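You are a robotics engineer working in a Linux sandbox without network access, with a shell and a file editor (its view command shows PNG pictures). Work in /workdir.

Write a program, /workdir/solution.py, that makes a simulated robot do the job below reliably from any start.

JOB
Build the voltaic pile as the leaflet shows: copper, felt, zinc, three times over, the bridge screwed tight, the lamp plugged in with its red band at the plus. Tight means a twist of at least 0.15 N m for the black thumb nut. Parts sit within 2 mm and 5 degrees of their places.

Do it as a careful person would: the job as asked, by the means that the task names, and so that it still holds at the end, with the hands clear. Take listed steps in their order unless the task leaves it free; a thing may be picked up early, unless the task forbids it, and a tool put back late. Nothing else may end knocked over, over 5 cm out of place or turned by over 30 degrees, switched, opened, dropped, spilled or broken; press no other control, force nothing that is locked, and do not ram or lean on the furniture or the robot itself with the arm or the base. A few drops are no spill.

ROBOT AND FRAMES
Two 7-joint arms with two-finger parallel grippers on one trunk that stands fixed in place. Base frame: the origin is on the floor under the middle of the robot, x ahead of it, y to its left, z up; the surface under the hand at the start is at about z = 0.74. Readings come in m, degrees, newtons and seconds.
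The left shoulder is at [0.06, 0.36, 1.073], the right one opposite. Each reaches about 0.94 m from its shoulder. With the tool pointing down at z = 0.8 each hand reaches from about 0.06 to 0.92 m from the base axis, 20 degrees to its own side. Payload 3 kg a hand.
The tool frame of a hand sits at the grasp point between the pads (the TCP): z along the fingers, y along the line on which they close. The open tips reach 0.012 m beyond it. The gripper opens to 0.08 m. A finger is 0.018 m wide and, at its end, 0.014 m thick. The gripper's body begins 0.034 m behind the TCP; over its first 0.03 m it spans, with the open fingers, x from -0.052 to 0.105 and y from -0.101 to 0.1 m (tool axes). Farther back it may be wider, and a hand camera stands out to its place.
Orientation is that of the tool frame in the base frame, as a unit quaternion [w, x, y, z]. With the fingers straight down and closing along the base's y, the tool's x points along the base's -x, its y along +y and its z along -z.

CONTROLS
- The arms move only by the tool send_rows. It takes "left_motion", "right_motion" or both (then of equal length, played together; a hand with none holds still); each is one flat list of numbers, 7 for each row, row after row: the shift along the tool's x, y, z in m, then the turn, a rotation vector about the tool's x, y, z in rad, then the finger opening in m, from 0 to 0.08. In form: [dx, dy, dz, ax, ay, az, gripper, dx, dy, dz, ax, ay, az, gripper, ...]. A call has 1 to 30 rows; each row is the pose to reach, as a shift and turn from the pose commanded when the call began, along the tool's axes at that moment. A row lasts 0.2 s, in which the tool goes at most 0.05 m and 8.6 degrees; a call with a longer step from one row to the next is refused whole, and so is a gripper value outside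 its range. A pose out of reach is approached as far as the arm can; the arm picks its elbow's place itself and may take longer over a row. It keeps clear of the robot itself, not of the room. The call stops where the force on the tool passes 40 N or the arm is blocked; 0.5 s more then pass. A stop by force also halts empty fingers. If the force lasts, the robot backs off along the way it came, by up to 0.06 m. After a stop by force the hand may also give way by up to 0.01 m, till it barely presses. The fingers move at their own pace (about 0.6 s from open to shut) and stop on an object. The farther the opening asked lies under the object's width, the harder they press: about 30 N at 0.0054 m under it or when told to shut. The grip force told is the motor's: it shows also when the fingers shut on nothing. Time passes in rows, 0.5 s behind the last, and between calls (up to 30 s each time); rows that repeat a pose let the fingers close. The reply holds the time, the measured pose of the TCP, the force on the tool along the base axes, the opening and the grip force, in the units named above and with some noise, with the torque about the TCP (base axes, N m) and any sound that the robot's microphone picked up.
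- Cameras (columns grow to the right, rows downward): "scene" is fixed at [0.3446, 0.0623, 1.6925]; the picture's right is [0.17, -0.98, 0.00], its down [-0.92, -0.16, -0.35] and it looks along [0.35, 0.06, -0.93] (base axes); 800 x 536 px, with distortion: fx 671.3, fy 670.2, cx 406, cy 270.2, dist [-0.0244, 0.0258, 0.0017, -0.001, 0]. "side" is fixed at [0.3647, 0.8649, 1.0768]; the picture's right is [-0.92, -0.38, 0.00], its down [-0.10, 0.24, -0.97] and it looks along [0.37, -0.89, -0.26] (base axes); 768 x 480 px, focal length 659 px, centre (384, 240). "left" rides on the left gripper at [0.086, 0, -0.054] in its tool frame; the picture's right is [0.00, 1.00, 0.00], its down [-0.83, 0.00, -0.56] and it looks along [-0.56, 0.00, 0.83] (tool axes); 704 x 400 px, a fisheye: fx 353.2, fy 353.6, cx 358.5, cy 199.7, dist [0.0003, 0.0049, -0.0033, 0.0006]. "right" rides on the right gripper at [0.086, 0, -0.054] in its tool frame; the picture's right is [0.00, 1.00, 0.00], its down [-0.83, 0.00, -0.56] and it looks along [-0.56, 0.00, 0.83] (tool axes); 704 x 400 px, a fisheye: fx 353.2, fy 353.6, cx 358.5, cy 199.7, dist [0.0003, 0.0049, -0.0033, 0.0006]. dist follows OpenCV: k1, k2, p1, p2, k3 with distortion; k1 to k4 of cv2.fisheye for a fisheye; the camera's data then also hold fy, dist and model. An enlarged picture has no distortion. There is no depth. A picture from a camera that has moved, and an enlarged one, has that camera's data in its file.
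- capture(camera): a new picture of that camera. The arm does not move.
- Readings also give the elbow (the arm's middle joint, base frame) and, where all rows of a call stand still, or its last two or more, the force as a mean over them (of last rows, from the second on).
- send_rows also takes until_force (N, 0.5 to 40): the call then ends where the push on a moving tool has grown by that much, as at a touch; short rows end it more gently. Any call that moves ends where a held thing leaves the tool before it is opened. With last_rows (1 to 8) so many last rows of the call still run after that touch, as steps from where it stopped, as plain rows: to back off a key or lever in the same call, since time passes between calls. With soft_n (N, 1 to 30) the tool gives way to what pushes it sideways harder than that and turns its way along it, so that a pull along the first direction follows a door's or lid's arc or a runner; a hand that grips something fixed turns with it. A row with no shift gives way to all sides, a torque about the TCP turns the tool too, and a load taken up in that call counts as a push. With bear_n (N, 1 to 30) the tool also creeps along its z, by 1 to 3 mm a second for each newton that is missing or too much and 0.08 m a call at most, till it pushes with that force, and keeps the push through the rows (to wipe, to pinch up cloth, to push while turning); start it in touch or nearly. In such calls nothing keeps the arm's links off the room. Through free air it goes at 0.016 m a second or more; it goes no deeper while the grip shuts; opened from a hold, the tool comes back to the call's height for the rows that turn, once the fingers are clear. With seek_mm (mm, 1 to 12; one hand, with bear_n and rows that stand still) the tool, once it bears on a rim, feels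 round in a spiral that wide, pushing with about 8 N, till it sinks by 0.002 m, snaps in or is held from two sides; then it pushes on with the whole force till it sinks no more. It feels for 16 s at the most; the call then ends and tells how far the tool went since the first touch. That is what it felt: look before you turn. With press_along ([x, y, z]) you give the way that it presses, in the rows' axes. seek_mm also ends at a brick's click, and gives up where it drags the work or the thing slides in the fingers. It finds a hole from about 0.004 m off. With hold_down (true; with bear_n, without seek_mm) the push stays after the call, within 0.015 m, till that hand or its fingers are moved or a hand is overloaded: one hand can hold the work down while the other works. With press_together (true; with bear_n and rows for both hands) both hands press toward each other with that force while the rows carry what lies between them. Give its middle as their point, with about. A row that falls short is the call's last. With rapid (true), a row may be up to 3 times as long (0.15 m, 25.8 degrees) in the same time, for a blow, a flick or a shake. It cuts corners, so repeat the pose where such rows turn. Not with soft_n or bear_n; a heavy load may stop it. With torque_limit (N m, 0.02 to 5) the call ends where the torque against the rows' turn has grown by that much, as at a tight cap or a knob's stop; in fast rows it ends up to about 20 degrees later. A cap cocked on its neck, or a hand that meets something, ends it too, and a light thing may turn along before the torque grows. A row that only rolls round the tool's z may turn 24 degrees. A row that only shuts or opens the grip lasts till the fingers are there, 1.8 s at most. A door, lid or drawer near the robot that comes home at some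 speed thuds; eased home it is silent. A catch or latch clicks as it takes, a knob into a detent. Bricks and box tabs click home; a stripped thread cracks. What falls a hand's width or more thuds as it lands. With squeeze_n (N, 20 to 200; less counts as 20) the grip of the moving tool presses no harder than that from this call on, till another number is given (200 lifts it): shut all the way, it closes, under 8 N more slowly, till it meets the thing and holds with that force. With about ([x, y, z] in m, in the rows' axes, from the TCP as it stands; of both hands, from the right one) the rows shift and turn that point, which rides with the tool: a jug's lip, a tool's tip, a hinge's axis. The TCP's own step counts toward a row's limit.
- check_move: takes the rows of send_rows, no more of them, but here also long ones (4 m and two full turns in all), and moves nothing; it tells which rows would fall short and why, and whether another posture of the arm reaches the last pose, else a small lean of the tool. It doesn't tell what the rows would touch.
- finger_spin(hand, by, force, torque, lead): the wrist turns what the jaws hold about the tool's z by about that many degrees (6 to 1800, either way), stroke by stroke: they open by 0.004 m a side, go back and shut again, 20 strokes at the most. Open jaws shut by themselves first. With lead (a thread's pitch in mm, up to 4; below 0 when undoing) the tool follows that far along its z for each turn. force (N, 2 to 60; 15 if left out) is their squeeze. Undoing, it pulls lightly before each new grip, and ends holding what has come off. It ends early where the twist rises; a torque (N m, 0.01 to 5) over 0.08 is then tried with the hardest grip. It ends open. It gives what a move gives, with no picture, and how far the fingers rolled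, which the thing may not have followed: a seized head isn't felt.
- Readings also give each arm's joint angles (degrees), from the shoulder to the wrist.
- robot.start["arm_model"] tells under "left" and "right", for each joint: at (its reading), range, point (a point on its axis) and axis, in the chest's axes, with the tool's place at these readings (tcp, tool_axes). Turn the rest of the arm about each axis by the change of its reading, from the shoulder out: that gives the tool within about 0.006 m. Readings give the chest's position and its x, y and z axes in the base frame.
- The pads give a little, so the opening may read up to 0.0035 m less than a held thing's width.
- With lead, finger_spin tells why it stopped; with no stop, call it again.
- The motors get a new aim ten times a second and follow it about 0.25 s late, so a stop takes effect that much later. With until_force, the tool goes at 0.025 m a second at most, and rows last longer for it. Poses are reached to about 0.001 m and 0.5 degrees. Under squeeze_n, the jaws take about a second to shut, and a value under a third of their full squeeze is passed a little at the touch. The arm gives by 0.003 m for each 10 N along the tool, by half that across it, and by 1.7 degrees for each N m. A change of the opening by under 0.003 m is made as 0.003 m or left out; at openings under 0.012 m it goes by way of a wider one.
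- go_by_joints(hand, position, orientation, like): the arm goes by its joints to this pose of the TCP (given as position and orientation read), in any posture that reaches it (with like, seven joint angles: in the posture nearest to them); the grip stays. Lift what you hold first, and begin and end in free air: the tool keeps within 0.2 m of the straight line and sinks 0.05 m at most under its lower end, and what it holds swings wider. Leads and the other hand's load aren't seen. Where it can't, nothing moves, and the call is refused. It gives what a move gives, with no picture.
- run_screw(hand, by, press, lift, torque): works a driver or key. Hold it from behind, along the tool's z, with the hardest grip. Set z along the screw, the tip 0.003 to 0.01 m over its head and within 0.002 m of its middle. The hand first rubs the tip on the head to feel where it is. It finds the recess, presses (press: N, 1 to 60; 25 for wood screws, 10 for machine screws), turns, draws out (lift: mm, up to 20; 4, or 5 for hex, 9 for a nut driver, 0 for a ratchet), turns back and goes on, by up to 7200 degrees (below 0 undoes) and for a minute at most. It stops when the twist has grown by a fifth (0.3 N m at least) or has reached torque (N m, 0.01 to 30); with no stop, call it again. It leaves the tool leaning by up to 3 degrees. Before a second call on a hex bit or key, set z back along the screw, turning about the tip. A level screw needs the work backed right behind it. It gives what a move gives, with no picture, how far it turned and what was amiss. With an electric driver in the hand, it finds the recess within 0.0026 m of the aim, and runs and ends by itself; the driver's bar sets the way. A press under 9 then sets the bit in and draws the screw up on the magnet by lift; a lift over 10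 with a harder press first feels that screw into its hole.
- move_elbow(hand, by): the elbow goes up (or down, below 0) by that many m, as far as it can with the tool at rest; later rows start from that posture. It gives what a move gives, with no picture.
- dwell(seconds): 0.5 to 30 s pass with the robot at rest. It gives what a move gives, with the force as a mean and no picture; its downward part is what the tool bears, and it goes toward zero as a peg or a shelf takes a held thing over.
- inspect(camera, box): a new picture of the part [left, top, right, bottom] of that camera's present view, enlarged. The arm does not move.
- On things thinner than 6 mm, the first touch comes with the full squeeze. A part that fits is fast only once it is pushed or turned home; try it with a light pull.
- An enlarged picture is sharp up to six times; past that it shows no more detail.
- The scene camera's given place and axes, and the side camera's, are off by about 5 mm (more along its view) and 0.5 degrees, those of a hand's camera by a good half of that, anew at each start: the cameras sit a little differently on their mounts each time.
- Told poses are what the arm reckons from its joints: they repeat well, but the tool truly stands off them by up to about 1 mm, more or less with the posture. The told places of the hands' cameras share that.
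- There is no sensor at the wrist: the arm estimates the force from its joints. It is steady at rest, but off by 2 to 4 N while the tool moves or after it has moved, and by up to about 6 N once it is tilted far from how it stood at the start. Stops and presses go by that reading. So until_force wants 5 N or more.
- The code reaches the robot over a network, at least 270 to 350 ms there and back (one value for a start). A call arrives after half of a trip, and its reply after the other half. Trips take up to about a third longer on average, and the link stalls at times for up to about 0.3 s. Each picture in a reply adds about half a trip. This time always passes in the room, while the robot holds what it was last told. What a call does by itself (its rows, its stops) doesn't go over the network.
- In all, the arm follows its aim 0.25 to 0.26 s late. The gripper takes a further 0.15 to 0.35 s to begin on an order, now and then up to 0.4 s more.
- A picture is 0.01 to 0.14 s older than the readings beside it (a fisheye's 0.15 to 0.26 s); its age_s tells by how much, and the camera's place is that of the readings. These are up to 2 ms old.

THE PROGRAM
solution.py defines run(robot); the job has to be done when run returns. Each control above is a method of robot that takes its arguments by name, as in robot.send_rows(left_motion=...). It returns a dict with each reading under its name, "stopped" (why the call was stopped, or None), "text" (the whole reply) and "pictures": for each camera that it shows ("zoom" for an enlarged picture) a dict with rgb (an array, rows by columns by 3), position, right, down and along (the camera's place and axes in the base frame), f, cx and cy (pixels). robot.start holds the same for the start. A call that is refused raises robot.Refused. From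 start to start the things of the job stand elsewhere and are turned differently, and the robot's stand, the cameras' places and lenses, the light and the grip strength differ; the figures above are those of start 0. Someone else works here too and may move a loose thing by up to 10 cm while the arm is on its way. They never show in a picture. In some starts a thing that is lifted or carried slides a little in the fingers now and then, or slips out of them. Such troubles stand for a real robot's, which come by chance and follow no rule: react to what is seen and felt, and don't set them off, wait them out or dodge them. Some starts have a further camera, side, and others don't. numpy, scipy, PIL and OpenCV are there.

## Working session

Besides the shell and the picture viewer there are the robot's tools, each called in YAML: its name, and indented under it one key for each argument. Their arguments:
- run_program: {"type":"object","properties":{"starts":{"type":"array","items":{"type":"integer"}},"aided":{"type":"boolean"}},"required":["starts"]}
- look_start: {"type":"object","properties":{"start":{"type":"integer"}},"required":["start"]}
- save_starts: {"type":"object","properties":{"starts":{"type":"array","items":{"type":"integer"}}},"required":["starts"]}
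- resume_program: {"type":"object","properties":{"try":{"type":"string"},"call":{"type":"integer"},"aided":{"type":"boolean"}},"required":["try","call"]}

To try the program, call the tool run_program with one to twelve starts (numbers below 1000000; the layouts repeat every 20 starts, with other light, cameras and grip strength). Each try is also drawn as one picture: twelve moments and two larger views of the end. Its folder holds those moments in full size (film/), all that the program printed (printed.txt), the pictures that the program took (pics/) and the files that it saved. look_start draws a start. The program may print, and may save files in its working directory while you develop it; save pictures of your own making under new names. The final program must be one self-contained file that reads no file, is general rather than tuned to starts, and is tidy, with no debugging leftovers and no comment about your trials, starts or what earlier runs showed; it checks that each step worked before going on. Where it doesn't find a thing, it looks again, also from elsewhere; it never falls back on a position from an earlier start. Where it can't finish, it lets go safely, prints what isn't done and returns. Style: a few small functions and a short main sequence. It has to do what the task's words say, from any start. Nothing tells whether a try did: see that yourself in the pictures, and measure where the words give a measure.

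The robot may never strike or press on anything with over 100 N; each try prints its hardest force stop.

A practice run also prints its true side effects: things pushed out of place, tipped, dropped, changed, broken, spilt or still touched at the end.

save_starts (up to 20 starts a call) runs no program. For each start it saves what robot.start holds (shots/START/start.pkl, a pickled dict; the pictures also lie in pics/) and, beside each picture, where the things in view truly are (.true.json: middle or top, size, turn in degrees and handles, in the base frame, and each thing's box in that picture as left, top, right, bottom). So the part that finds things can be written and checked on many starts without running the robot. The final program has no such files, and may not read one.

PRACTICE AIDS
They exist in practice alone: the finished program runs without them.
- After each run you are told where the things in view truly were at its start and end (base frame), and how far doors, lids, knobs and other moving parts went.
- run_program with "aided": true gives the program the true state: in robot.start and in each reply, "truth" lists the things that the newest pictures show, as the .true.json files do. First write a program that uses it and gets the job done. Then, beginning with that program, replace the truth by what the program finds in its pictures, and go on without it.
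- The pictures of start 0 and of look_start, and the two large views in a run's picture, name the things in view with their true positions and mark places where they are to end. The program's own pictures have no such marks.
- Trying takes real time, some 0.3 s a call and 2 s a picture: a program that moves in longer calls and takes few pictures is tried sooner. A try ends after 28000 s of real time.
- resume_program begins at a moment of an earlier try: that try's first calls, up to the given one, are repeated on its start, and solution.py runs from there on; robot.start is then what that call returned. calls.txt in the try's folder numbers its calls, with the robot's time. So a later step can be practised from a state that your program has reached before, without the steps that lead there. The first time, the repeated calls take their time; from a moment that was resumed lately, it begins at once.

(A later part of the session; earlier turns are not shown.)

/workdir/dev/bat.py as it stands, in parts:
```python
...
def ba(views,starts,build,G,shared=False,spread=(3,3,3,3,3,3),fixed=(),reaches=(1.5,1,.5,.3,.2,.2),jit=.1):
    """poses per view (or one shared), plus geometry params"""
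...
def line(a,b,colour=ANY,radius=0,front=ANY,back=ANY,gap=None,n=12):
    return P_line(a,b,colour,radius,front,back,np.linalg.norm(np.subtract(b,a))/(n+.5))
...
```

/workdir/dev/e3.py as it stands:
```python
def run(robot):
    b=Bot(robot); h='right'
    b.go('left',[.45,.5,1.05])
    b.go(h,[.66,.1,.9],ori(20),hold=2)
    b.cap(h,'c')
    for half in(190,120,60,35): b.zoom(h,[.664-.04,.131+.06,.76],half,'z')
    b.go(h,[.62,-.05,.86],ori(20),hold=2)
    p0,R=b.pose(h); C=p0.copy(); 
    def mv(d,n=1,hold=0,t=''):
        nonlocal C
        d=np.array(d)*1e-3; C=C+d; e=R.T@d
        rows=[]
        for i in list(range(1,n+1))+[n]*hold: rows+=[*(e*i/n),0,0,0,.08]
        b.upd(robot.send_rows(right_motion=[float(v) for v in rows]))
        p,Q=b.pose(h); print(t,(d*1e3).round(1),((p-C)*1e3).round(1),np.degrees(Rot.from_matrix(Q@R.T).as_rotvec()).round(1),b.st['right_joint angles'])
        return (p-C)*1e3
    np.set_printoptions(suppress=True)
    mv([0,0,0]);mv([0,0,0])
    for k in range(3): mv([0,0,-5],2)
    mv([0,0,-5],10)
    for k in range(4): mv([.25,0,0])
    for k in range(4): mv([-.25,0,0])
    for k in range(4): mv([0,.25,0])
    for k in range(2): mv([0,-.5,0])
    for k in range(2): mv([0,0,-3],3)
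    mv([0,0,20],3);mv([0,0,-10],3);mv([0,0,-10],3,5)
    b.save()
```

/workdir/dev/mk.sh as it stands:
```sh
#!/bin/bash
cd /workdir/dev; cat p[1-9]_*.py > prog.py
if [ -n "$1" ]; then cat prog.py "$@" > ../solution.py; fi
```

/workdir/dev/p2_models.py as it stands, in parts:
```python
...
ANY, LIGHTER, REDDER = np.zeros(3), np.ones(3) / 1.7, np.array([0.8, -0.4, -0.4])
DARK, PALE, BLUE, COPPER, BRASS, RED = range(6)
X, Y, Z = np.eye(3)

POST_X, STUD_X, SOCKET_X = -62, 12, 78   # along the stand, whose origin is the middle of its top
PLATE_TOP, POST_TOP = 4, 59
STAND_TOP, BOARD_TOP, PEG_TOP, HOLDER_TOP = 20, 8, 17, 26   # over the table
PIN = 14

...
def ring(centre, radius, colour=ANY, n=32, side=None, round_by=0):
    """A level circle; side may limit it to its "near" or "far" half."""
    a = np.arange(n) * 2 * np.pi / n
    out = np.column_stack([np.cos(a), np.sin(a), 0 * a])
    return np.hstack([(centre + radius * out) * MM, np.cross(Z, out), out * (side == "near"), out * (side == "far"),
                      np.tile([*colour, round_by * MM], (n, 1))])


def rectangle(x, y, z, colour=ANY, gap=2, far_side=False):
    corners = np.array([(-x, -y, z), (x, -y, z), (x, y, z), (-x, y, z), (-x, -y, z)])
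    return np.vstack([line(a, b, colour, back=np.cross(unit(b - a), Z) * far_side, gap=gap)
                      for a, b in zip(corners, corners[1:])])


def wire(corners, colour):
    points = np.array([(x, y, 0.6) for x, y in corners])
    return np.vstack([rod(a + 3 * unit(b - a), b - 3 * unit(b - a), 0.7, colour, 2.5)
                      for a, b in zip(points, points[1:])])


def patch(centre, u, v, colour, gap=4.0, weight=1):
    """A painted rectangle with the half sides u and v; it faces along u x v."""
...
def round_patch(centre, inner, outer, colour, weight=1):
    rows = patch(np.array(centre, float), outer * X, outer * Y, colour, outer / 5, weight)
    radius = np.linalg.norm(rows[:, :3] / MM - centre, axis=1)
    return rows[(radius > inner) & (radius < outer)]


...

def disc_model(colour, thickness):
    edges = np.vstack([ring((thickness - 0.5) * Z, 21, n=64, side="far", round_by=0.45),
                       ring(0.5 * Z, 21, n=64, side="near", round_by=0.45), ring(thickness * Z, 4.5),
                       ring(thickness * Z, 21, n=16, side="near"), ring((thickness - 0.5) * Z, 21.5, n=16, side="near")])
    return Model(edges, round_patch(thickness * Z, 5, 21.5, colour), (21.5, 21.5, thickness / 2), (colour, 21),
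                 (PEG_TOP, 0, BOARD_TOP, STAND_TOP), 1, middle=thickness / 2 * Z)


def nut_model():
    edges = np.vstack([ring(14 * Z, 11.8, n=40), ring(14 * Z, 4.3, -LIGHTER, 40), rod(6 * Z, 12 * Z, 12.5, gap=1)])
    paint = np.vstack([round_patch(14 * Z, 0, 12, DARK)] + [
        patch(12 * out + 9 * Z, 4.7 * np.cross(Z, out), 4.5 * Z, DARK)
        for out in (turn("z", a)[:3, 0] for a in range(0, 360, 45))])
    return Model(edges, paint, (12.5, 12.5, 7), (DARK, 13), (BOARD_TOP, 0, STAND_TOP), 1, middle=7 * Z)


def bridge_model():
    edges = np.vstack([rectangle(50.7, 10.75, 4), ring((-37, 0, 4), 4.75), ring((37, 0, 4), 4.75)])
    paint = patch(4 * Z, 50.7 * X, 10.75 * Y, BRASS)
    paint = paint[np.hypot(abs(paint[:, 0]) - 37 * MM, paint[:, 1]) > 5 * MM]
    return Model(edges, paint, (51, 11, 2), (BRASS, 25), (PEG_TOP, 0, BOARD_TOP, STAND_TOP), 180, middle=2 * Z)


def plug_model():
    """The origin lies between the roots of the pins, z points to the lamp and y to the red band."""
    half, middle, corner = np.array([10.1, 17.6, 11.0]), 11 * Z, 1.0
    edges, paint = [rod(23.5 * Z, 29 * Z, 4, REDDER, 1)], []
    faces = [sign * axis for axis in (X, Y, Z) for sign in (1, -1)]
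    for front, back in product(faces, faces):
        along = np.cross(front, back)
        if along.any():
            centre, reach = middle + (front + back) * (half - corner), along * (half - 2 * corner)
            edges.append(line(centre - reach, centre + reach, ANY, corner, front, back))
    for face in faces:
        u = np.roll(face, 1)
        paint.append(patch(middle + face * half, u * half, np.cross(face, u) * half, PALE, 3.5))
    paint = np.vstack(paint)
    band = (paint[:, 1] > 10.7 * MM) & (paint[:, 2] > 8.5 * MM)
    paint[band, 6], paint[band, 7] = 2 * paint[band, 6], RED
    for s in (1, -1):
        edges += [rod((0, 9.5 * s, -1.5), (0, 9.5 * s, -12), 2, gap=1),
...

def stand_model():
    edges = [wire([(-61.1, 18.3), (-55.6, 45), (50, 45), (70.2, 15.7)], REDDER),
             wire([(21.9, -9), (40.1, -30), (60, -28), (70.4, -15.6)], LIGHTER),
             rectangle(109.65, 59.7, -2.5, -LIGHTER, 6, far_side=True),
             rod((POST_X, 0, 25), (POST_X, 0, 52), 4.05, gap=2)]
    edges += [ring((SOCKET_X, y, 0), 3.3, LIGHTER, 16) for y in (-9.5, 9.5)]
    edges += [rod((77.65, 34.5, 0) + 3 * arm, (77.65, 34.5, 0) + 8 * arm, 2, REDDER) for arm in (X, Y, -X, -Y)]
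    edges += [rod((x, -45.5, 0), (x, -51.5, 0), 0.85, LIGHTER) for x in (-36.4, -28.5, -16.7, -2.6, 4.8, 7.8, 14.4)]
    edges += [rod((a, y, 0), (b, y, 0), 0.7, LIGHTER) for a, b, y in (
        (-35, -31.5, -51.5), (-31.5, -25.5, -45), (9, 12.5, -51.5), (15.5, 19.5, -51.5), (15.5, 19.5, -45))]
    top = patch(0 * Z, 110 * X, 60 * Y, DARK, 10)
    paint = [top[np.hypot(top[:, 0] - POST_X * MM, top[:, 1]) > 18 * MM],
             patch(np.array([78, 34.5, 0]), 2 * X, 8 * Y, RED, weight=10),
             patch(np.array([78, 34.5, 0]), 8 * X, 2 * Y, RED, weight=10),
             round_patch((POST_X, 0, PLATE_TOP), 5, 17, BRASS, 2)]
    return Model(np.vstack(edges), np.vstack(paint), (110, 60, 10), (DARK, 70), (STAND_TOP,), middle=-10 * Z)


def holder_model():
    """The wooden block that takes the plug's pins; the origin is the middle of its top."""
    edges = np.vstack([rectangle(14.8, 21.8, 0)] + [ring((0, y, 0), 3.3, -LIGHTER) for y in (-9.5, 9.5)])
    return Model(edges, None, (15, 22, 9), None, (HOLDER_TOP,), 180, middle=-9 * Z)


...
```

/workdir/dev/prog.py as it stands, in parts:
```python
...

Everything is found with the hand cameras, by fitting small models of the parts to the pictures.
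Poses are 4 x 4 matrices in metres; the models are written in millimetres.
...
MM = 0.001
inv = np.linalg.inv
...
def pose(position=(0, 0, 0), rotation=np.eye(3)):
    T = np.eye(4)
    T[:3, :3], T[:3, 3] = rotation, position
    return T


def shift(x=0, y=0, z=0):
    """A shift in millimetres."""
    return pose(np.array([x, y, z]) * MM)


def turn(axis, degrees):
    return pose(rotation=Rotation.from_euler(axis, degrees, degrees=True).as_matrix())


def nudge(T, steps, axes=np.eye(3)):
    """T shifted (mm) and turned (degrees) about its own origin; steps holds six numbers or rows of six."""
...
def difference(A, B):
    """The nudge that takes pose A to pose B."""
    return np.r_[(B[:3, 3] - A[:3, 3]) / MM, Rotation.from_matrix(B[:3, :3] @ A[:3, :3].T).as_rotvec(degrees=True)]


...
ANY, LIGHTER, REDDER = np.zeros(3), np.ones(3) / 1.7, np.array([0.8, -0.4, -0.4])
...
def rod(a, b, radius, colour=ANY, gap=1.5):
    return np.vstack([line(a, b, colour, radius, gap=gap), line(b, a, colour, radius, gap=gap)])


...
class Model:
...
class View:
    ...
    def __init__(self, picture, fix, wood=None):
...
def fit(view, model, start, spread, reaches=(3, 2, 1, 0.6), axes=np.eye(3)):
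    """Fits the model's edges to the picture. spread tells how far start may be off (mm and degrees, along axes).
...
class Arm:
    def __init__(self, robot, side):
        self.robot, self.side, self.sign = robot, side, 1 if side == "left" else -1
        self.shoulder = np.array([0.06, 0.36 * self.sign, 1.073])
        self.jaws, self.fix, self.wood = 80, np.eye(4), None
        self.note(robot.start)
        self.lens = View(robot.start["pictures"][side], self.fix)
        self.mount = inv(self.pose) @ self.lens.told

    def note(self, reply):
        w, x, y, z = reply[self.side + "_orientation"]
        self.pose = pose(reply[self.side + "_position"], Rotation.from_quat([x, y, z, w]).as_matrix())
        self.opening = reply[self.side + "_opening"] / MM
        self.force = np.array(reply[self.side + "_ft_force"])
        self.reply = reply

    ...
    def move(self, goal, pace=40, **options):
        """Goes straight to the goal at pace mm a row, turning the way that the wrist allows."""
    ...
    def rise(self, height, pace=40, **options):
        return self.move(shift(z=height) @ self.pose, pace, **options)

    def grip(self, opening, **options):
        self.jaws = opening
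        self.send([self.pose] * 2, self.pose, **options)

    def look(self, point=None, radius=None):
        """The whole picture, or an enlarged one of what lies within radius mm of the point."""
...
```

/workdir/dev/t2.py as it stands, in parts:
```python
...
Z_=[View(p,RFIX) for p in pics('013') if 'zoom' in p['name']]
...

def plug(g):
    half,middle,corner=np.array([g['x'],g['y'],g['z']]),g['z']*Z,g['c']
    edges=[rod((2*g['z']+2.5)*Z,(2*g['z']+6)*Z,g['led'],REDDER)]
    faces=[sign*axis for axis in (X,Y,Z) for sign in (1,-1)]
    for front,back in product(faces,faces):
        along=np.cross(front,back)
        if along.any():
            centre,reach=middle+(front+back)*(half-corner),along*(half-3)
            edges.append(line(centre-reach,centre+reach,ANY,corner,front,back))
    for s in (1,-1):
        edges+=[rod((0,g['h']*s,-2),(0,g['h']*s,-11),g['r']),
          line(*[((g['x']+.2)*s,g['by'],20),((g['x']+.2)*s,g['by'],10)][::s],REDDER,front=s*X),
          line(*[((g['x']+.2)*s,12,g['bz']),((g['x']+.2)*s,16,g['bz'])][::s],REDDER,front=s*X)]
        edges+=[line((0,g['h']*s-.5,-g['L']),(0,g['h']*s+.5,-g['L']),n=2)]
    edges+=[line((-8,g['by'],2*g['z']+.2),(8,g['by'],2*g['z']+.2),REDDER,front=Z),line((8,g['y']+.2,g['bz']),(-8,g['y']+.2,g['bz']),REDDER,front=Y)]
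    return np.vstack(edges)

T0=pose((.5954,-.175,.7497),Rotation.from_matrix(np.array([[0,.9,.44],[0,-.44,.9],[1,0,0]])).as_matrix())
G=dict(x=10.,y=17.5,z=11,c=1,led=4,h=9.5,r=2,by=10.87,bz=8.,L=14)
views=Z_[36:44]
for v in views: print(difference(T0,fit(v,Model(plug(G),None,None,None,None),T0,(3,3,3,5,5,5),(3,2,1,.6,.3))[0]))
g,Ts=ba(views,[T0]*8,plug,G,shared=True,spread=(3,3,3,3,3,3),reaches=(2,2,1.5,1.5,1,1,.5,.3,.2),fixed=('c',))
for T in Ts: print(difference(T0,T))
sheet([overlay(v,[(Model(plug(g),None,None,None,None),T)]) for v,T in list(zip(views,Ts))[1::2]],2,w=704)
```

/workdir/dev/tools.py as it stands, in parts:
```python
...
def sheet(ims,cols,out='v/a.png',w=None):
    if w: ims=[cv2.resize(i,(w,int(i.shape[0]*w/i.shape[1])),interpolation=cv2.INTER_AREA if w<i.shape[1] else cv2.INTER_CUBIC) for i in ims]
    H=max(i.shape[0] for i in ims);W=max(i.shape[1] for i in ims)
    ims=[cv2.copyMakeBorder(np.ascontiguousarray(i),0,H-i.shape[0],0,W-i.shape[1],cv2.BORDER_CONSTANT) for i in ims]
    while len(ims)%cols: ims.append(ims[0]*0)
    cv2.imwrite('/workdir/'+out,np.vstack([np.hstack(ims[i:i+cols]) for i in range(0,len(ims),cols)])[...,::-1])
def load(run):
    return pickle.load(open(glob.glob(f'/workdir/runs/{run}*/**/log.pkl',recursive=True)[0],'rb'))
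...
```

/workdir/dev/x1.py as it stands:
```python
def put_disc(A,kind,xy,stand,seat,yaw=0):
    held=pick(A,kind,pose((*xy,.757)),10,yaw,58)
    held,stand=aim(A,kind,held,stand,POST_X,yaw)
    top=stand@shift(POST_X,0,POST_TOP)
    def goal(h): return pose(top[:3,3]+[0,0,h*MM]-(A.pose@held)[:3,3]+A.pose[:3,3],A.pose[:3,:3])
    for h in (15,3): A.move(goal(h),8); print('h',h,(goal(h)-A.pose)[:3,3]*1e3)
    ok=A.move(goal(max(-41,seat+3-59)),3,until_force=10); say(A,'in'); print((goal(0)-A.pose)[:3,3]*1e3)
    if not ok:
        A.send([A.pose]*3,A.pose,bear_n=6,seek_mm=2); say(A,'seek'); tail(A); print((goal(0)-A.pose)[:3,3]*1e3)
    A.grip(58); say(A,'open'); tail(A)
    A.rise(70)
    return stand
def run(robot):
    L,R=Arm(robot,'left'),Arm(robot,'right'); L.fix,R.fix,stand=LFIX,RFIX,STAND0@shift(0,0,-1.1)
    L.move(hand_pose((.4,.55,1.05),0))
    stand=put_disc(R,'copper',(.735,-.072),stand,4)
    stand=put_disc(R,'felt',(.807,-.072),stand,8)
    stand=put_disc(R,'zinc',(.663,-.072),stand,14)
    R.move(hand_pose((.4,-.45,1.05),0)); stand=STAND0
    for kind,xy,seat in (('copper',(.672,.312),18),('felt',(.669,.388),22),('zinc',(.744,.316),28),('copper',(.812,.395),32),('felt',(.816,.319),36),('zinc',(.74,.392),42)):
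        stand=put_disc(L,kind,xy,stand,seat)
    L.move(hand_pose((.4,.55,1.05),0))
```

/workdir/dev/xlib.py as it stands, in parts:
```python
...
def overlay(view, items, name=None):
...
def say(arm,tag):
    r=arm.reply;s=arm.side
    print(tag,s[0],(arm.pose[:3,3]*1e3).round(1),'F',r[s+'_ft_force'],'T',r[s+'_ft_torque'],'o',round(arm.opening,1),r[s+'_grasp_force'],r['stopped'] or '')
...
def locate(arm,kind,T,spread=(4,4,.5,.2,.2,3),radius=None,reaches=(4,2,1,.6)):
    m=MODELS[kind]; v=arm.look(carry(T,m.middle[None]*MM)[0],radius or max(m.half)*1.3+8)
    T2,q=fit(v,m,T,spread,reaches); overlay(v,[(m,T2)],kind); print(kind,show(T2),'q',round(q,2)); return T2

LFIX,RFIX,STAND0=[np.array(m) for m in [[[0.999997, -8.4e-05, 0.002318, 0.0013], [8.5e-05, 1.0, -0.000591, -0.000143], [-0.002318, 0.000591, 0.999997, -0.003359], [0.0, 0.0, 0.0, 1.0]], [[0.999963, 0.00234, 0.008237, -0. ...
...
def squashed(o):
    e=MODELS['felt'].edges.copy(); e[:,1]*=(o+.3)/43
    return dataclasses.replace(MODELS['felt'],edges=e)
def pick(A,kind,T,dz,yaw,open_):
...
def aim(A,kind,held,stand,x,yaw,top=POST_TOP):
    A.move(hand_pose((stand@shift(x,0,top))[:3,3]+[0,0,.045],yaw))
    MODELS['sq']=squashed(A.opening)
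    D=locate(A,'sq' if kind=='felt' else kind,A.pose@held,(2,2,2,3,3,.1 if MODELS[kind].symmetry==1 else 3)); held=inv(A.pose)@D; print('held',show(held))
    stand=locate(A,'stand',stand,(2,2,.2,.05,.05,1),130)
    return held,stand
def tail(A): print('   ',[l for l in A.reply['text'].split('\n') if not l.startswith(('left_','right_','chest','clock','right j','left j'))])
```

View /workdir/v/a.png

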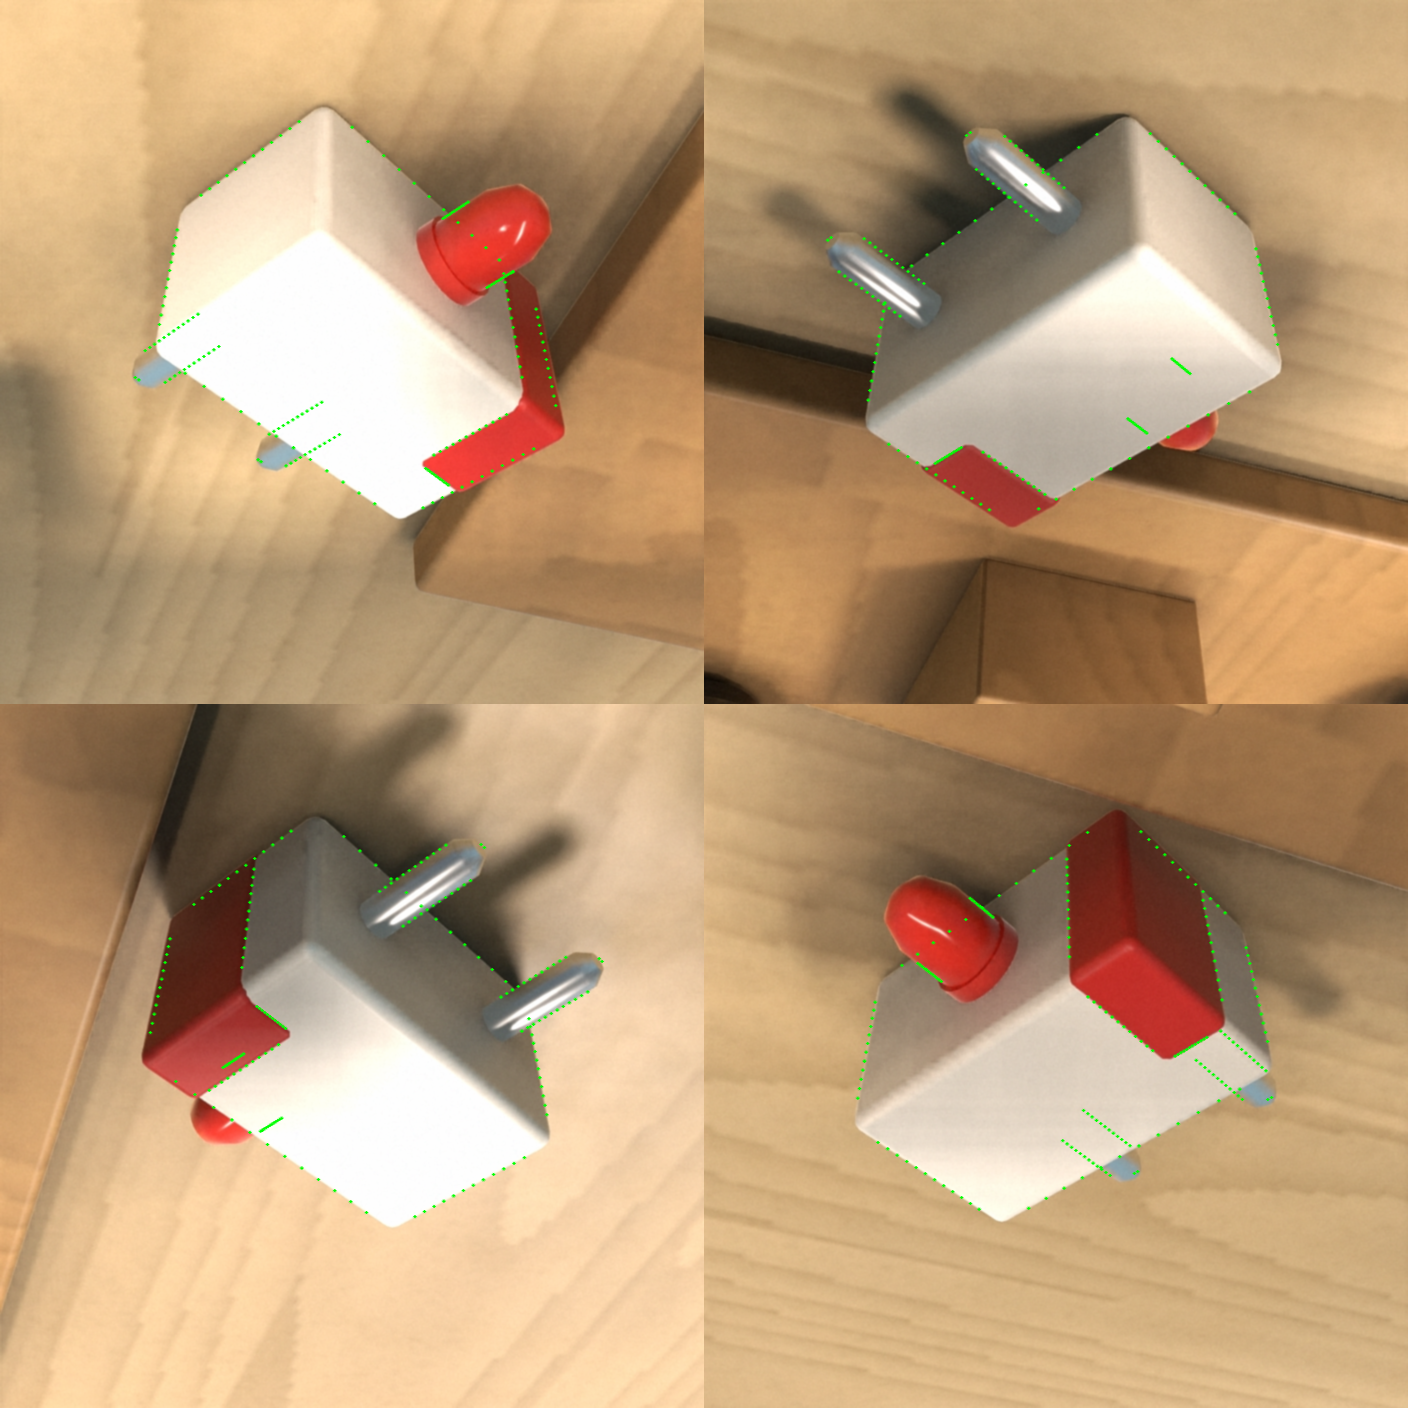

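```bash
cd /workdir/dev; python3 - <<'E'
s=open('t2.py').read()
s=s[:s.index('def plug(g)')]+'''
faces=[sign*axis for axis in (X,Y,Z) for sign in (1,-1)]
def block(lo,hi,corner,colour=ANY):
    middle,half=(np.array(hi)+lo)/2,(np.array(hi)-lo)/2; E=[]
    for front,back in product(faces,faces):
        along=np.cross(front,back)
        if along.any():
            centre,reach=middle+(front+back)*(half-corner),along*(half-2)
            E.append(line(centre-reach,centre+reach,colour,corner,front,back))
    return np.vstack(E)
def body(g): return block((-g['x'],-g['y'],0),(g['x'],g['y'],g['z']),g['c'])
def band(g): return block((-g['bx'],g['by'],g['bz']),(g['bx'],g['by2'],g['bz2']),g['bc'],REDDER)
G=dict(x=10.5,y=18,z=22,c=1.3,h=9.5,r=2,by=11,bz=8.5,bx=10.7,by2=18.4,bz2=22.5,bc=1,led=4)
b=body(G); keep=~((b[:,1]>.010)&(b[:,2]>.0075))
b=band(G); keep2=~((b[:,1]<.0125)&(b[:,2]<.0105))
def plug(g):
    return np.vstack([body(g)[keep],band(g)[keep2],rod(25*Z,28*Z,g['led'],REDDER)]+[rod((0,g['h']*s,-7),(0,g['h']*s,-11.5),g['r']) for s in (1,-1)])
T0=nudge(pose((.5954,-.175,.7497),Rotation.from_matrix(np.array([[0,.9,.44],[0,-.44,.9],[1,0,0]])).as_matrix()),[-.7,.35,-.6,-.1,.2,-1.8])
views=Z_[36:44]
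g,Ts=ba(views,[T0]*8,plug,G,shared=True,spread=(3,3,3,3,3,3),reaches=(1,1,.5,.5,.3,.2,.2))
for v,T in zip(views,Ts):
    T2,q=fit(v,Model(plug(g),None,None,None,None),T0,(3,3,3,5,5,5),(3,2,1,.6,.3)); print(difference(T0,T),difference(T0,T2),q)
sheet([overlay(v,[(Model(plug(g),None,None,None,None),T)]) for v,T in list(zip(views,Ts))[1::2]],4,w=420)
'''
open('t2.py','w').write(s)
E
OMP_NUM_THREADS=1 python3 t2.py
```

```text
med res mm 0.016168519582415376 {'x': 10.42, 'y': 17.96, 'z': 21.9, 'c': 1.15, 'h': 9.51, 'r': 2.01, 'by': 10.82, 'bz': 8.24, 'bx': 10.44, 'by2': 18.06, 'bz2': 22.1, 'bc': 0.46, 'led': 4.01}
[ 0.03  0.01 -0.13  0.03 -0.06  0.05] [ 0.04 -0.01 -0.17  0.14 -0.03  0.1 ] 0.9010989010989011
[ 0.01 -0.05 -0.02  0.04 -0.36  0.02] [ 0.02 -0.06 -0.03  0.06 -0.34  0.05] 0.8186813186813187
[ 0.08 -0.13 -0.29  0.02 -0.06  0.03] [ 0.09 -0.13 -0.31 -0.03 -0.07  0.  ] 0.6650485436893204
[-0.04 -0.03 -0.06  0.03 -0.08  0.03] [-0.01 -0.03 -0.1   0.19 -0.15  0.14] 0.6310679611650486
[-0.1  -0.09  0.1   0.03 -0.05  0.01] [-0.1  -0.09  0.09  0.1  -0.03 -0.01] 0.7967032967032966
[-0.06 -0.01 -0.06  0.03 -0.08  0.04] [-0.07  0.01 -0.08  0.1  -0.12  0.  ] 0.7252747252747253
[ 0.06 -0.2   0.2   0.01 -0.03  0.06] [ 0.08 -0.2   0.25 -0.08  0.01  0.09] 0.9854368932038835
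[ 0.   -0.13  0.25  0.01 -0.22 -0.01] [-0.05 -0.23  0.21 -0.17 -0.14  0.18] 0.8495145631067961
```

View /workdir/v/a.png

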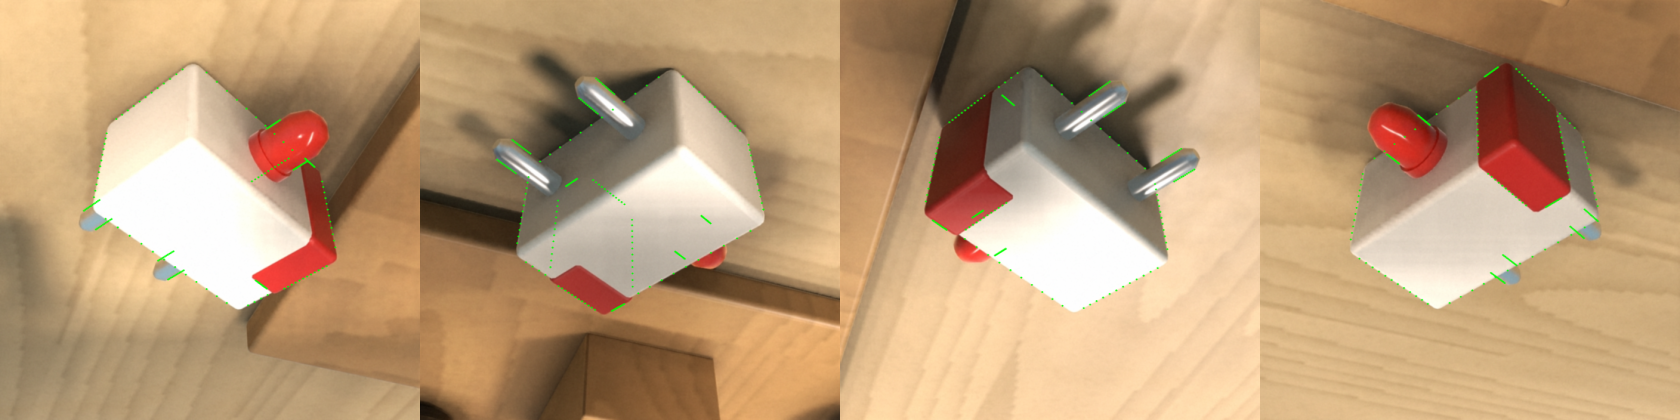

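```bash
cd /workdir/dev; python3 - <<'E'
s=open('p2_models.py').read()
def rep(a,b,new):
    global s
    i=s.index(a); j=s.index(b,i); s=s[:i]+new+s[j:]
rep('PLATE_TOP, POST_TOP','PIN = 14','''PLATE_TOP, POST_TOP = 4.5, 59
STAND_TOP, BOARD_TOP, PEG_TOP, HOLDER_TOP = 20, 8, 16.5, 25.5   # over the table
''')
s=s.replace("X, Y, Z = np.eye(3)\n","X, Y, Z = np.eye(3)\nFACES = (X, -X, Y, -Y, Z, -Z)\n")
rep('def wire(','def wire(','''def outline(middle, half, corner):
    """The edges of a box with rounded corners, each one visible where it is part of the outline."""
    edges = []
    for front, back in product(FACES, FACES):
        if np.cross(front, back).any():
            centre = middle + (front + back) * np.subtract(half, corner)
            reach = np.cross(front, back) * np.subtract(half, 1.5)
            edges.append(line(centre - reach, centre + reach, ANY, corner, front, back))
    return np.vstack(edges)


''')
rep('def disc_model','def stand_model','''def disc_model(colour, thickness):
    rim = (thickness - 0.5) * Z
    edges = np.vstack([ring(rim, 21.5, n=64, side="far", round_by=0.45),
                       ring(0.5 * Z, 21.5, n=64, side="near", round_by=0.45),
                       ring(thickness * Z, 21.5, n=16, side="near"), ring(rim, 22, n=16, side="near"),
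                       ring(thickness * Z, 4.53)])
    return Model(edges, round_patch(thickness * Z, 5, 22, colour), (22, 22, thickness / 2), (colour, 21),
                 (PEG_TOP, 0, BOARD_TOP, STAND_TOP), 1, middle=thickness / 2 * Z)


def nut_model():
    edges = np.vstack([ring(14 * Z, 12, n=48), ring(14 * Z, 4.35, -LIGHTER, 40), ring(4.4 * Z, 12.5, n=24, side="near")])
    paint = np.vstack([round_patch(14 * Z, 0, 12, DARK)] + [
        patch(12 * out + 9 * Z, 4.7 * np.cross(Z, out), 4.5 * Z, DARK)
        for out in (turn("z", a)[:3, 0] for a in range(0, 360, 45))])
    return Model(edges, paint, (12.5, 12.5, 7), (DARK, 13), (BOARD_TOP, 0, STAND_TOP), 1, middle=7 * Z)


def bridge_model():
    edges = np.vstack([outline(2 * Z, (51, 11, 2), 0.5), rectangle(50.8, 10.8, 3.8, gap=4),
                       ring((-37, 0, 4), 4.7), ring((37, 0, 4), 4.7)])
    paint = patch(4 * Z, 51 * X, 11 * Y, BRASS)
    paint = paint[np.hypot(abs(paint[:, 0]) - 37 * MM, paint[:, 1]) > 5 * MM]
    return Model(edges, paint, (51, 11, 2), (BRASS, 25), (PEG_TOP, 0, BOARD_TOP, STAND_TOP), 180, middle=2 * Z)


def plug_model():
    """The origin lies between the roots of the pins, z points to the lamp and y to the red band."""
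    def banded(rows):
        return (rows[:, 1] > 10.9 * MM) & (rows[:, 2] > 8.3 * MM)

    half, middle = np.array([10.45, 18, 11]), 11 * Z
    body, band = outline(middle, half, 1.15), outline(middle, half, 0.4)
    edges = [body[~banded(body)], band[banded(band)], rod(24.5 * Z, 29 * Z, 4, REDDER, 1),
             line((-9, 10.9, 22), (9, 10.9, 22), REDDER, front=Z), line((9, 18, 8.3), (-9, 18, 8.3), REDDER, front=Y)]
    for s in (1, -1):
        edges += [rod((0, 9.5 * s, -6), (0, 9.5 * s, -12), 2, gap=0.7),
                  line(*[(10.45 * s, 10.9, 21), (10.45 * s, 10.9, 9.5)][::s], REDDER, front=s * X, gap=1),
                  line(*[(10.45 * s, 11.5, 8.3), (10.45 * s, 17, 8.3)][::s], REDDER, front=s * X, gap=1)]
    paint = np.vstack([patch(middle + face * half, np.roll(face, 1) * half, np.cross(face, np.roll(face, 1)) * half,
                             PALE, 3.5) for face in FACES])
    paint[banded(paint), 6:] = paint[banded(paint), 6:] * [2, 0] + [0, RED]
    lamp = [patch(28 * Z + 3 * out, 3 * np.cross(Z, out), 4 * Z, RED, weight=2) for out in FACES[:4]]
    lying = [shift(-11 * s, 0, 10.45) @ turn("y", 90 * s) for s in (1, -1)]
    return Model(np.vstack(edges), np.vstack([paint, *lamp]), tuple(half), (RED, 6),
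                 (0, BOARD_TOP, STAND_TOP), 360, tuple(lying), middle)


''')
s=s.replace("rod((POST_X, 0, 25), (POST_X, 0, 52), 4.05, gap=2)]","rod((POST_X, 0, 25), (POST_X, 0, 52), 4, gap=2)]").replace("3.3, LIGHTER, 16","3.17, LIGHTER, 16")
s=s.replace("rectangle(14.8, 21.8, 0)] + [ring((0, y, 0), 3.3,","rectangle(14.9, 21.9, 0)] + [ring((0, y, 0), 3.27,")
open('p2_models.py','w').write(s)
s=open('xlib.py').read()
s=s.replace("(o+.3)/43","min(1,(o+1.2)/44)")
open('xlib.py','w').write(s)
s=open('x1.py').read()
s=s.replace("pose((*xy,.757))","pose((*xy,stand[2,3]-.0035))").replace("    if not ok:","    for k in range(3):\n      if goal(0)[2,3]-A.pose[2,3]<.011 and not ok:").replace("seat+3-59","seat+3.5-59")
open('x1.py','w').write(s)
E
./mk.sh xlib.py x1.py
```

```text
(no output)
```

run_program:
  starts: [0]
  aided: true

```text
start 0: the program ran to its end; ended at 352 s after 156 calls; force stops 0; side effects: none; picture: runs/014_start0/film.png
truly, at the start (base frame, m): pile stand middle [0.664, 0.131, 0.78], turned 117.0 degrees; copper disc middle [0.812, 0.395, 0.759], turned -87.0 degrees; felt disc middle [0.669, 0.388, 0.76], turned -87.0 degrees; zinc disc middle [0.663, -0.072, 0.759], turned -90.0 degrees; copper disc middle [0.672, 0.312, 0.759], turned -87.0 degrees; felt disc middle [0.807, -0.072, 0.76], turned -90.0 degrees; zinc disc middle [0.744, 0.316, 0.759], turned -87.0 degrees; copper disc middle [0.735, -0.072, 0.759], turned -90.0 degrees; felt disc middle [0.816, 0.319, 0.76], turned -87.0 degrees; zinc disc middle [0.74, 0.392, 0.759], turned -87.0 degrees; brass bridge middle [0.785, -0.14, 0.759], turned 0.0 degrees; black thumb nut middle [0.778, -0.191, 0.755], turned 160.0 degrees; black thumb nut middle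 [0.695, -0.187, 0.755], turned -34.0 degrees; lamp plug middle [0.599, -0.166, 0.75], turned 176.0 degrees; fittings board middle [0.735, -0.125, 0.753], turned -90.0 degrees; disc board middle [0.742, 0.354, 0.75], turned -87.0 degrees
truly, at the end (base frame, m): pile stand middle [0.662, 0.13, 0.78], turned 116.0 degrees; copper disc middle [0.689, 0.074, 0.795], turned -87.0 degrees; felt disc middle [0.689, 0.074, 0.786], turned -88.0 degrees; zinc disc middle [0.689, 0.074, 0.777], turned -91.0 degrees; copper disc middle [0.689, 0.074, 0.781], turned -88.0 degrees; felt disc middle [0.688, 0.075, 0.772], turned -91.0 degrees; zinc disc middle [0.689, 0.074, 0.791], turned -87.0 degrees; copper disc middle [0.688, 0.075, 0.767], turned -91.0 degrees; felt disc middle [0.688, 0.074, 0.8], turned -88.0 degrees; zinc disc middle [0.688, 0.074, 0.805], turned -88.0 degrees; brass bridge middle [0.785, -0.14, 0.759], turned 0.0 degrees; black thumb nut middle [0.778, -0.191, 0.755], turned 160.0 degrees; black thumb nut middle [0.695, -0.187, 0.755], turned -34.0 degrees; lamp plug middle [0.599, -0.166, 0.75], turned 176.0 degrees; orange t-shirt middle [0.689, 0.697, 0.771], its own corners (two of the hem, then the upper outer ends) [[0.721, 0.708, 0.749], [0.695, 0.715, 0.741], [0.631, 0.783, 0.741], [0.716, 0.597, 0.742]], the middle of its top edge [0.645, 0.68, 0.742], 21% lying open
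 q 0.95
shut l [815.7 318.9 766.9] F [-0.3, -2.1, 0.6] T [0.16, -0.28, 0.26] o 36.2 29.3 
sq [687.77  74.6  853.94] yaw 0.01 tilt [-0.02 -0.59] q 0.96
held [ 0.21  0.3  10.06] yaw -0.01 tilt [ 0.14 -0.59]
stand [661.36 129.82 760.62] yaw 115.95 tilt [ 0.04 -0.06] q 0.93
h 15 [-0.05 -0.09  0.4 ]
h 3 [ 0.05 -0.29 -0.  ]
in l [689.4  73.9 821.3] F [-1.1, -1.7, 1.0] T [0.12, -0.34, 0.24] o 36.2 29.7 stopped in row 7 (left hand): the force on the tool changed by as much as was asked; the commanded pose now lies on the row's line, as far along as the tool got
[-0.65 -0.19  8.3 ]
seek l [688.1  74.4 821.5] F [0.2, -3.4, 0.0] T [0.29, -0.19, 0.14] o 36.2 29.6 stopped in row 3 (left hand): it sank and bears again, or is held from two sides; the commanded pose is now the measured one
    ['the left tool went since the first touch: [-0.0014, 0.0003, 0.0]', 'stopped in row 3 (left hand): it sank and bears again, or is held from two sides; the commanded pose is now the measured one']
[ 0.57 -0.65  8.1 ]
seek l [689.6  74.2 821.6] F [-2.2, -1.1, 1.6] T [0.12, -0.3, 0.2] o 36.2 29.4 stopped in row 3 (left hand): it sank and bears again, or is held from two sides; the commanded pose is now the measured one
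    ['the left tool went since the first touch: [0.0013, 0.0001, 0.0]', 'stopped in row 3 (left hand): it sank and bears again, or is held from two sides; the commanded pose is now the measured one']
[-0.89 -0.45  8.  ]
seek l [687.7  74.3 821.5] F [1.0, -2.4, 0.2] T [0.19, 0.0, 0.21] o 36.2 29.6 stopped in row 3 (left hand): it sank and bears again, or is held from two sides; the commanded pose is now the measured one
    ['the left tool went since the first touch: [-0.002, 0.0001, 0.0]', 'stopped in row 3 (left hand): it sank and bears again, or is held from two sides; the commanded pose is now the measured one']
[ 0.91 -0.51  8.1 ]
open l [687.8  74.3 821.5] F [1.2, -2.2, 0.0] T [0.19, 0.01, 0.21] o 58.2 0.1 
    []
zinc [739.59 391.63 757.  ] yaw 0.01 tilt [ 0.02 -0.08] q 0.95
shut l [739.8 392.3 767.3] F [-0.9, -2.0, 0.5] T [0.08, -0.23, 0.19] o 42.4 29.3 
zinc [688.07  74.29 854.55] yaw -0.21 tilt [-0.21 -0.61] q 0.91
held [-0.57  0.01 10.65] yaw 0.21 tilt [ 0.21 -0.72]
stand [660.96 130.02 760.6 ] yaw 115.82 tilt [ 0.04 -0.07] q 0.92
h 15 [-0.06 -0.15  0.36]
h 3 [-0.06 -0.05 -0.04]
in l [687.2  74.5 816.7] F [-1.9, -2.0, 1.2] T [0.2, -0.31, 0.1] o 42.4 29.9 
[ 0.24 -0.35 13.46]
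open l [687.2  74.4 816.7] F [-1.9, -2.0, 1.5] T [0.2, -0.32, 0.1] o 58.4 0.0 
    []
```

```bash
cd /workdir/dev; grep -v -e '^stand' -e '^copper' -e '^zinc' -e '^felt' -e '^shut' -e '^h 15' -e '^sq' -e '\[\]' -e '^open' ../runs/014*/printed.txt | sed 's/stopped in row.*/STOP/' | cut -c1-160; tail -1 ../runs/014*/calls.txt | cut -c1-200
```

```text
held [-0.45  0.31  9.63] yaw 0.11 tilt [ 0.02 -0.41]
h 3 [-0.58 -0.08  0.14]
in r [691.6  75.8 786.8] F [-0.1, 0.9, 1.6] T [-0.13, 0.08, -0.05] o 42.7 29.8 
[ 0.52  0.12 41.24]
held [-1.11  0.34  9.99] yaw 0.11 tilt [-0.02 -2.1 ]
h 3 [ 0.1  -0.63  0.26]
in r [691.7  76.1 827.4] F [1.0, 0.0, -0.3] T [0.1, 0.28, -0.19] o 36.2 29.9 STOP
[-0.4  -0.23  0.96]
seek r [691.7  76.  820.6] F [0.0, -0.3, 0.0] T [0.01, 0.1, -0.07] o 36.1 30.0 STOP
    ['the right tool went since the first touch: [0.0007, -0.0001, 0.0]', 'STOP
[-0.38 -0.09  7.76]
seek r [690.3  75.6 820.7] F [0.1, -0.2, 0.9] T [0.02, 0.32, -0.03] o 36.2 29.6 STOP
    ['the right tool went since the first touch: [-0.0018, -0.0005, 0.0]', 'STOP
[0.96 0.27 7.66]
seek r [691.7  75.5 821. ] F [-0.7, -0.3, 1.4] T [-0.05, 0.15, 0.01] o 36.2 30.0 STOP
    ['the right tool went since the first touch: [0.0011, -0.0001, 0.0]', 'STOP
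[-0.44  0.37  7.36]
held [-0.08  0.4   9.46] yaw 0.11 tilt [ 0.14 -0.55]
h 3 [ 0.23 -0.21  0.16]
in r [692.5  75.6 787.6] F [-0.4, -0.1, 0.6] T [0.01, 0.04, 0.13] o 42.6 29.8 
[-0.47 -0.33 40.26]
held [-0.81 -0.29 10.28] yaw 0.11 tilt [ 0.1  -0.18]
h 3 [0.3  0.16 0.14]
in l [690.9  75.8 792.6] F [-0.2, -1.9, 0.2] T [0.1, -0.13, 0.21] o 42.5 29.3 
[-0.5  -0.24 37.24]
held [-0.21  0.22  9.87] yaw 0.11 tilt [ 0.02 -2.09]
h 3 [-0.2   0.45 -0.44]
in l [691.   75.4 821.3] F [1.0, 0.5, 1.1] T [-0.09, 0.03, 0.16] o 36.2 29.9 STOP
[-0.2  -0.05  8.06]
seek l [689.7  75.  821.4] F [0.4, -0.5, 0.5] T [0.06, -0.03, 0.1] o 36.2 29.3 STOP
    ['the left tool went since the first touch: [-0.0014, -0.0002, 0.0001]', 'STOP
[1.03 0.37 7.96]
seek l [690.5  75.  821.4] F [0.1, -1.2, 0.2] T [0.06, -0.08, 0.03] o 36.2 29.4 STOP
    ['the left tool went since the first touch: [0.0006, -0.0001, 0.0001]', 'STOP
[0.23 0.37 7.96]
seek l [688.4  74.2 821.5] F [-1.7, -2.2, 1.4] T [0.1, -0.21, -0.02] o 36.2 30.0 STOP
    ['the left tool went since the first touch: [-0.002, -0.0008, 0.0002]', 'STOP
[2.23 1.19 7.86]
held [ 0.79 -0.26 10.13] yaw -0.01 tilt [ 0.23 -0.23]
h 3 [ 0.02  0.03 -0.34]
in l [689.3  74.2 802.5] F [-1.4, -2.2, 0.6] T [0.13, -0.2, 0.16] o 42.4 30.0 
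[ 0.12 -0.07 27.16]
held [-0.06  0.14 10.2 ] yaw -0.02 tilt [ 0.26 -0.05]
h 3 [ 0.48 -0.36 -0.05]
in l [689.2  73.8 806.2] F [0.4, -2.4, -0.3] T [0.22, -0.04, 0.15] o 42.5 29.3 
[-0.72  0.24 23.55]
held [ 0.21  0.3  10.06] yaw -0.01 tilt [ 0.14 -0.59]
h 3 [ 0.05 -0.29 -0.  ]
in l [689.4  73.9 821.3] F [-1.1, -1.7, 1.0] T [0.12, -0.34, 0.24] o 36.2 29.7 STOP
[-0.65 -0.19  8.3 ]
seek l [688.1  74.4 821.5] F [0.2, -3.4, 0.0] T [0.29, -0.19, 0.14] o 36.2 29.6 STOP
    ['the left tool went since the first touch: [-0.0014, 0.0003, 0.0]', 'STOP
[ 0.57 -0.65  8.1 ]
seek l [689.6  74.2 821.6] F [-2.2, -1.1, 1.6] T [0.12, -0.3, 0.2] o 36.2 29.4 STOP
    ['the left tool went since the first touch: [0.0013, 0.0001, 0.0]', 'STOP
[-0.89 -0.45  8.  ]
seek l [687.7  74.3 821.5] F [1.0, -2.4, 0.2] T [0.19, 0.0, 0.21] o 36.2 29.6 STOP
    ['the left tool went since the first touch: [-0.002, 0.0001, 0.0]', 'STOP
[ 0.91 -0.51  8.1 ]
held [-0.57  0.01 10.65] yaw 0.21 tilt [ 0.21 -0.72]
h 3 [-0.06 -0.05 -0.04]
in l [687.2  74.5 816.7] F [-1.9, -2.0, 1.2] T [0.2, -0.31, 0.1] o 42.4 29.9 
[ 0.24 -0.35 13.46]
156 351.8 s send_rows
```

```bash
cd /workdir/dev; sed -i 's/(o+1.2)/(o+.3)/' xlib.py; cat > x2.py <<'E'
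def mk(robot):
    st=dict(robot.start); L,R=[Arm.__new__(Arm) for _ in 'lr']
    s0=pickle.load(open('/workdir/shots/0/start.pkl','rb'))
    class F: start=s0
    for A,side,fix in((L,'left',LFIX),(R,'right',RFIX)):
        A.__init__(F,side); A.robot=robot; A.fix=fix; A.note(st); A.jaws=A.opening if st[side+'_grasp_force']<2 else 0
    return L,R
def run(robot):
    L,R=mk(robot); stand=pose((.662,.130,.7595))@turn('z',115.9)
    held=pick(R,'bridge',pose((.785,-.1395,.756)),10,0,38)
    held,stand=aim(R,'bridge',held,stand,-25,116)
    top=stand@shift(-25,0,POST_TOP)
    def goal(h): return shift(z=h)@top@inv(held)
    for h in (15,3): R.move(goal(h),8); print('h',h,difference(R.pose,goal(h)))
    ok=R.move(goal(-9.5),3,until_force=10); say(R,'in'); print(difference(R.pose,goal(0)))
    R.grip(38); R.rise(70)
    locate(R,'bridge',stand@shift(-25,0,46.5),(1,1,3,2,2,2))
    held=pick(R,'nut',pose((.695,-.187,.7473)),15.5,0,40)
    held,stand=aim(R,'nut',held,stand,POST_X,0)
    top=stand@shift(POST_X,0,POST_TOP); A=R
    def goal(h): return pose(top[:3,3]+[0,0,h*MM]-(A.pose@held)[:3,3]+A.pose[:3,3],A.pose[:3,:3])
    for h in (15,3): R.move(goal(h),8); print('h',h,difference(R.pose,goal(h)))
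    ok=R.move(goal(-9),1.5,until_force=6); say(R,'in'); print(difference(R.pose,goal(0)))
    overlay(R.look(top[:3,3],30),[],'nut')
    for k in range(4):
        R.note(robot.finger_spin(hand='right',by=720,force=15,torque=.2,lead=1.25)); say(R,'spin'); tail(R); print(difference(R.pose,goal(0)))
        overlay(R.look(top[:3,3],30),[],'nut')
        stand2=locate(R,'stand',stand,(2,2,.2,.05,.05,3),130)
E
./mk.sh xlib.py x2.py; cat >> xlib.py <<'E'
def mk(robot):
    st=dict(robot.start); L,R=[Arm.__new__(Arm) for _ in 'lr']
    class F: start=S0
    for A,side,fix in((L,'left',LFIX),(R,'right',RFIX)):
        A.__init__(F,side); A.robot=robot; A.fix=fix; A.note(st); A.jaws=A.opening if st[side+'_grasp_force']<2 else 0
    return L,R
E
python3 - <<'E'
import pickle,numpy as np
s=pickle.load(open('../shots/0/start.pkl','rb'))
d={k:v for k,v in s.items() if k.startswith(('left_','right_'))}
d['pictures']={h:{k:(np.asarray(v).tolist() if not isinstance(v,str) else v) for k,v in s['pictures'][h].items() if k!='rgb'} for h in('left','right')}
open('xlib.py','a').write(f"S0={d!r}\nfor _p in S0['pictures'].values(): _p['rgb']=np.full((400,704,3),100,np.uint8)\n")
s=open('x2.py').read(); open('x2.py','w').write(s[s.index('def run('):])
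E
./mk.sh xlib.py x2.py; cd ..; python3 -c "import solution"
```

```text
(no output)
```

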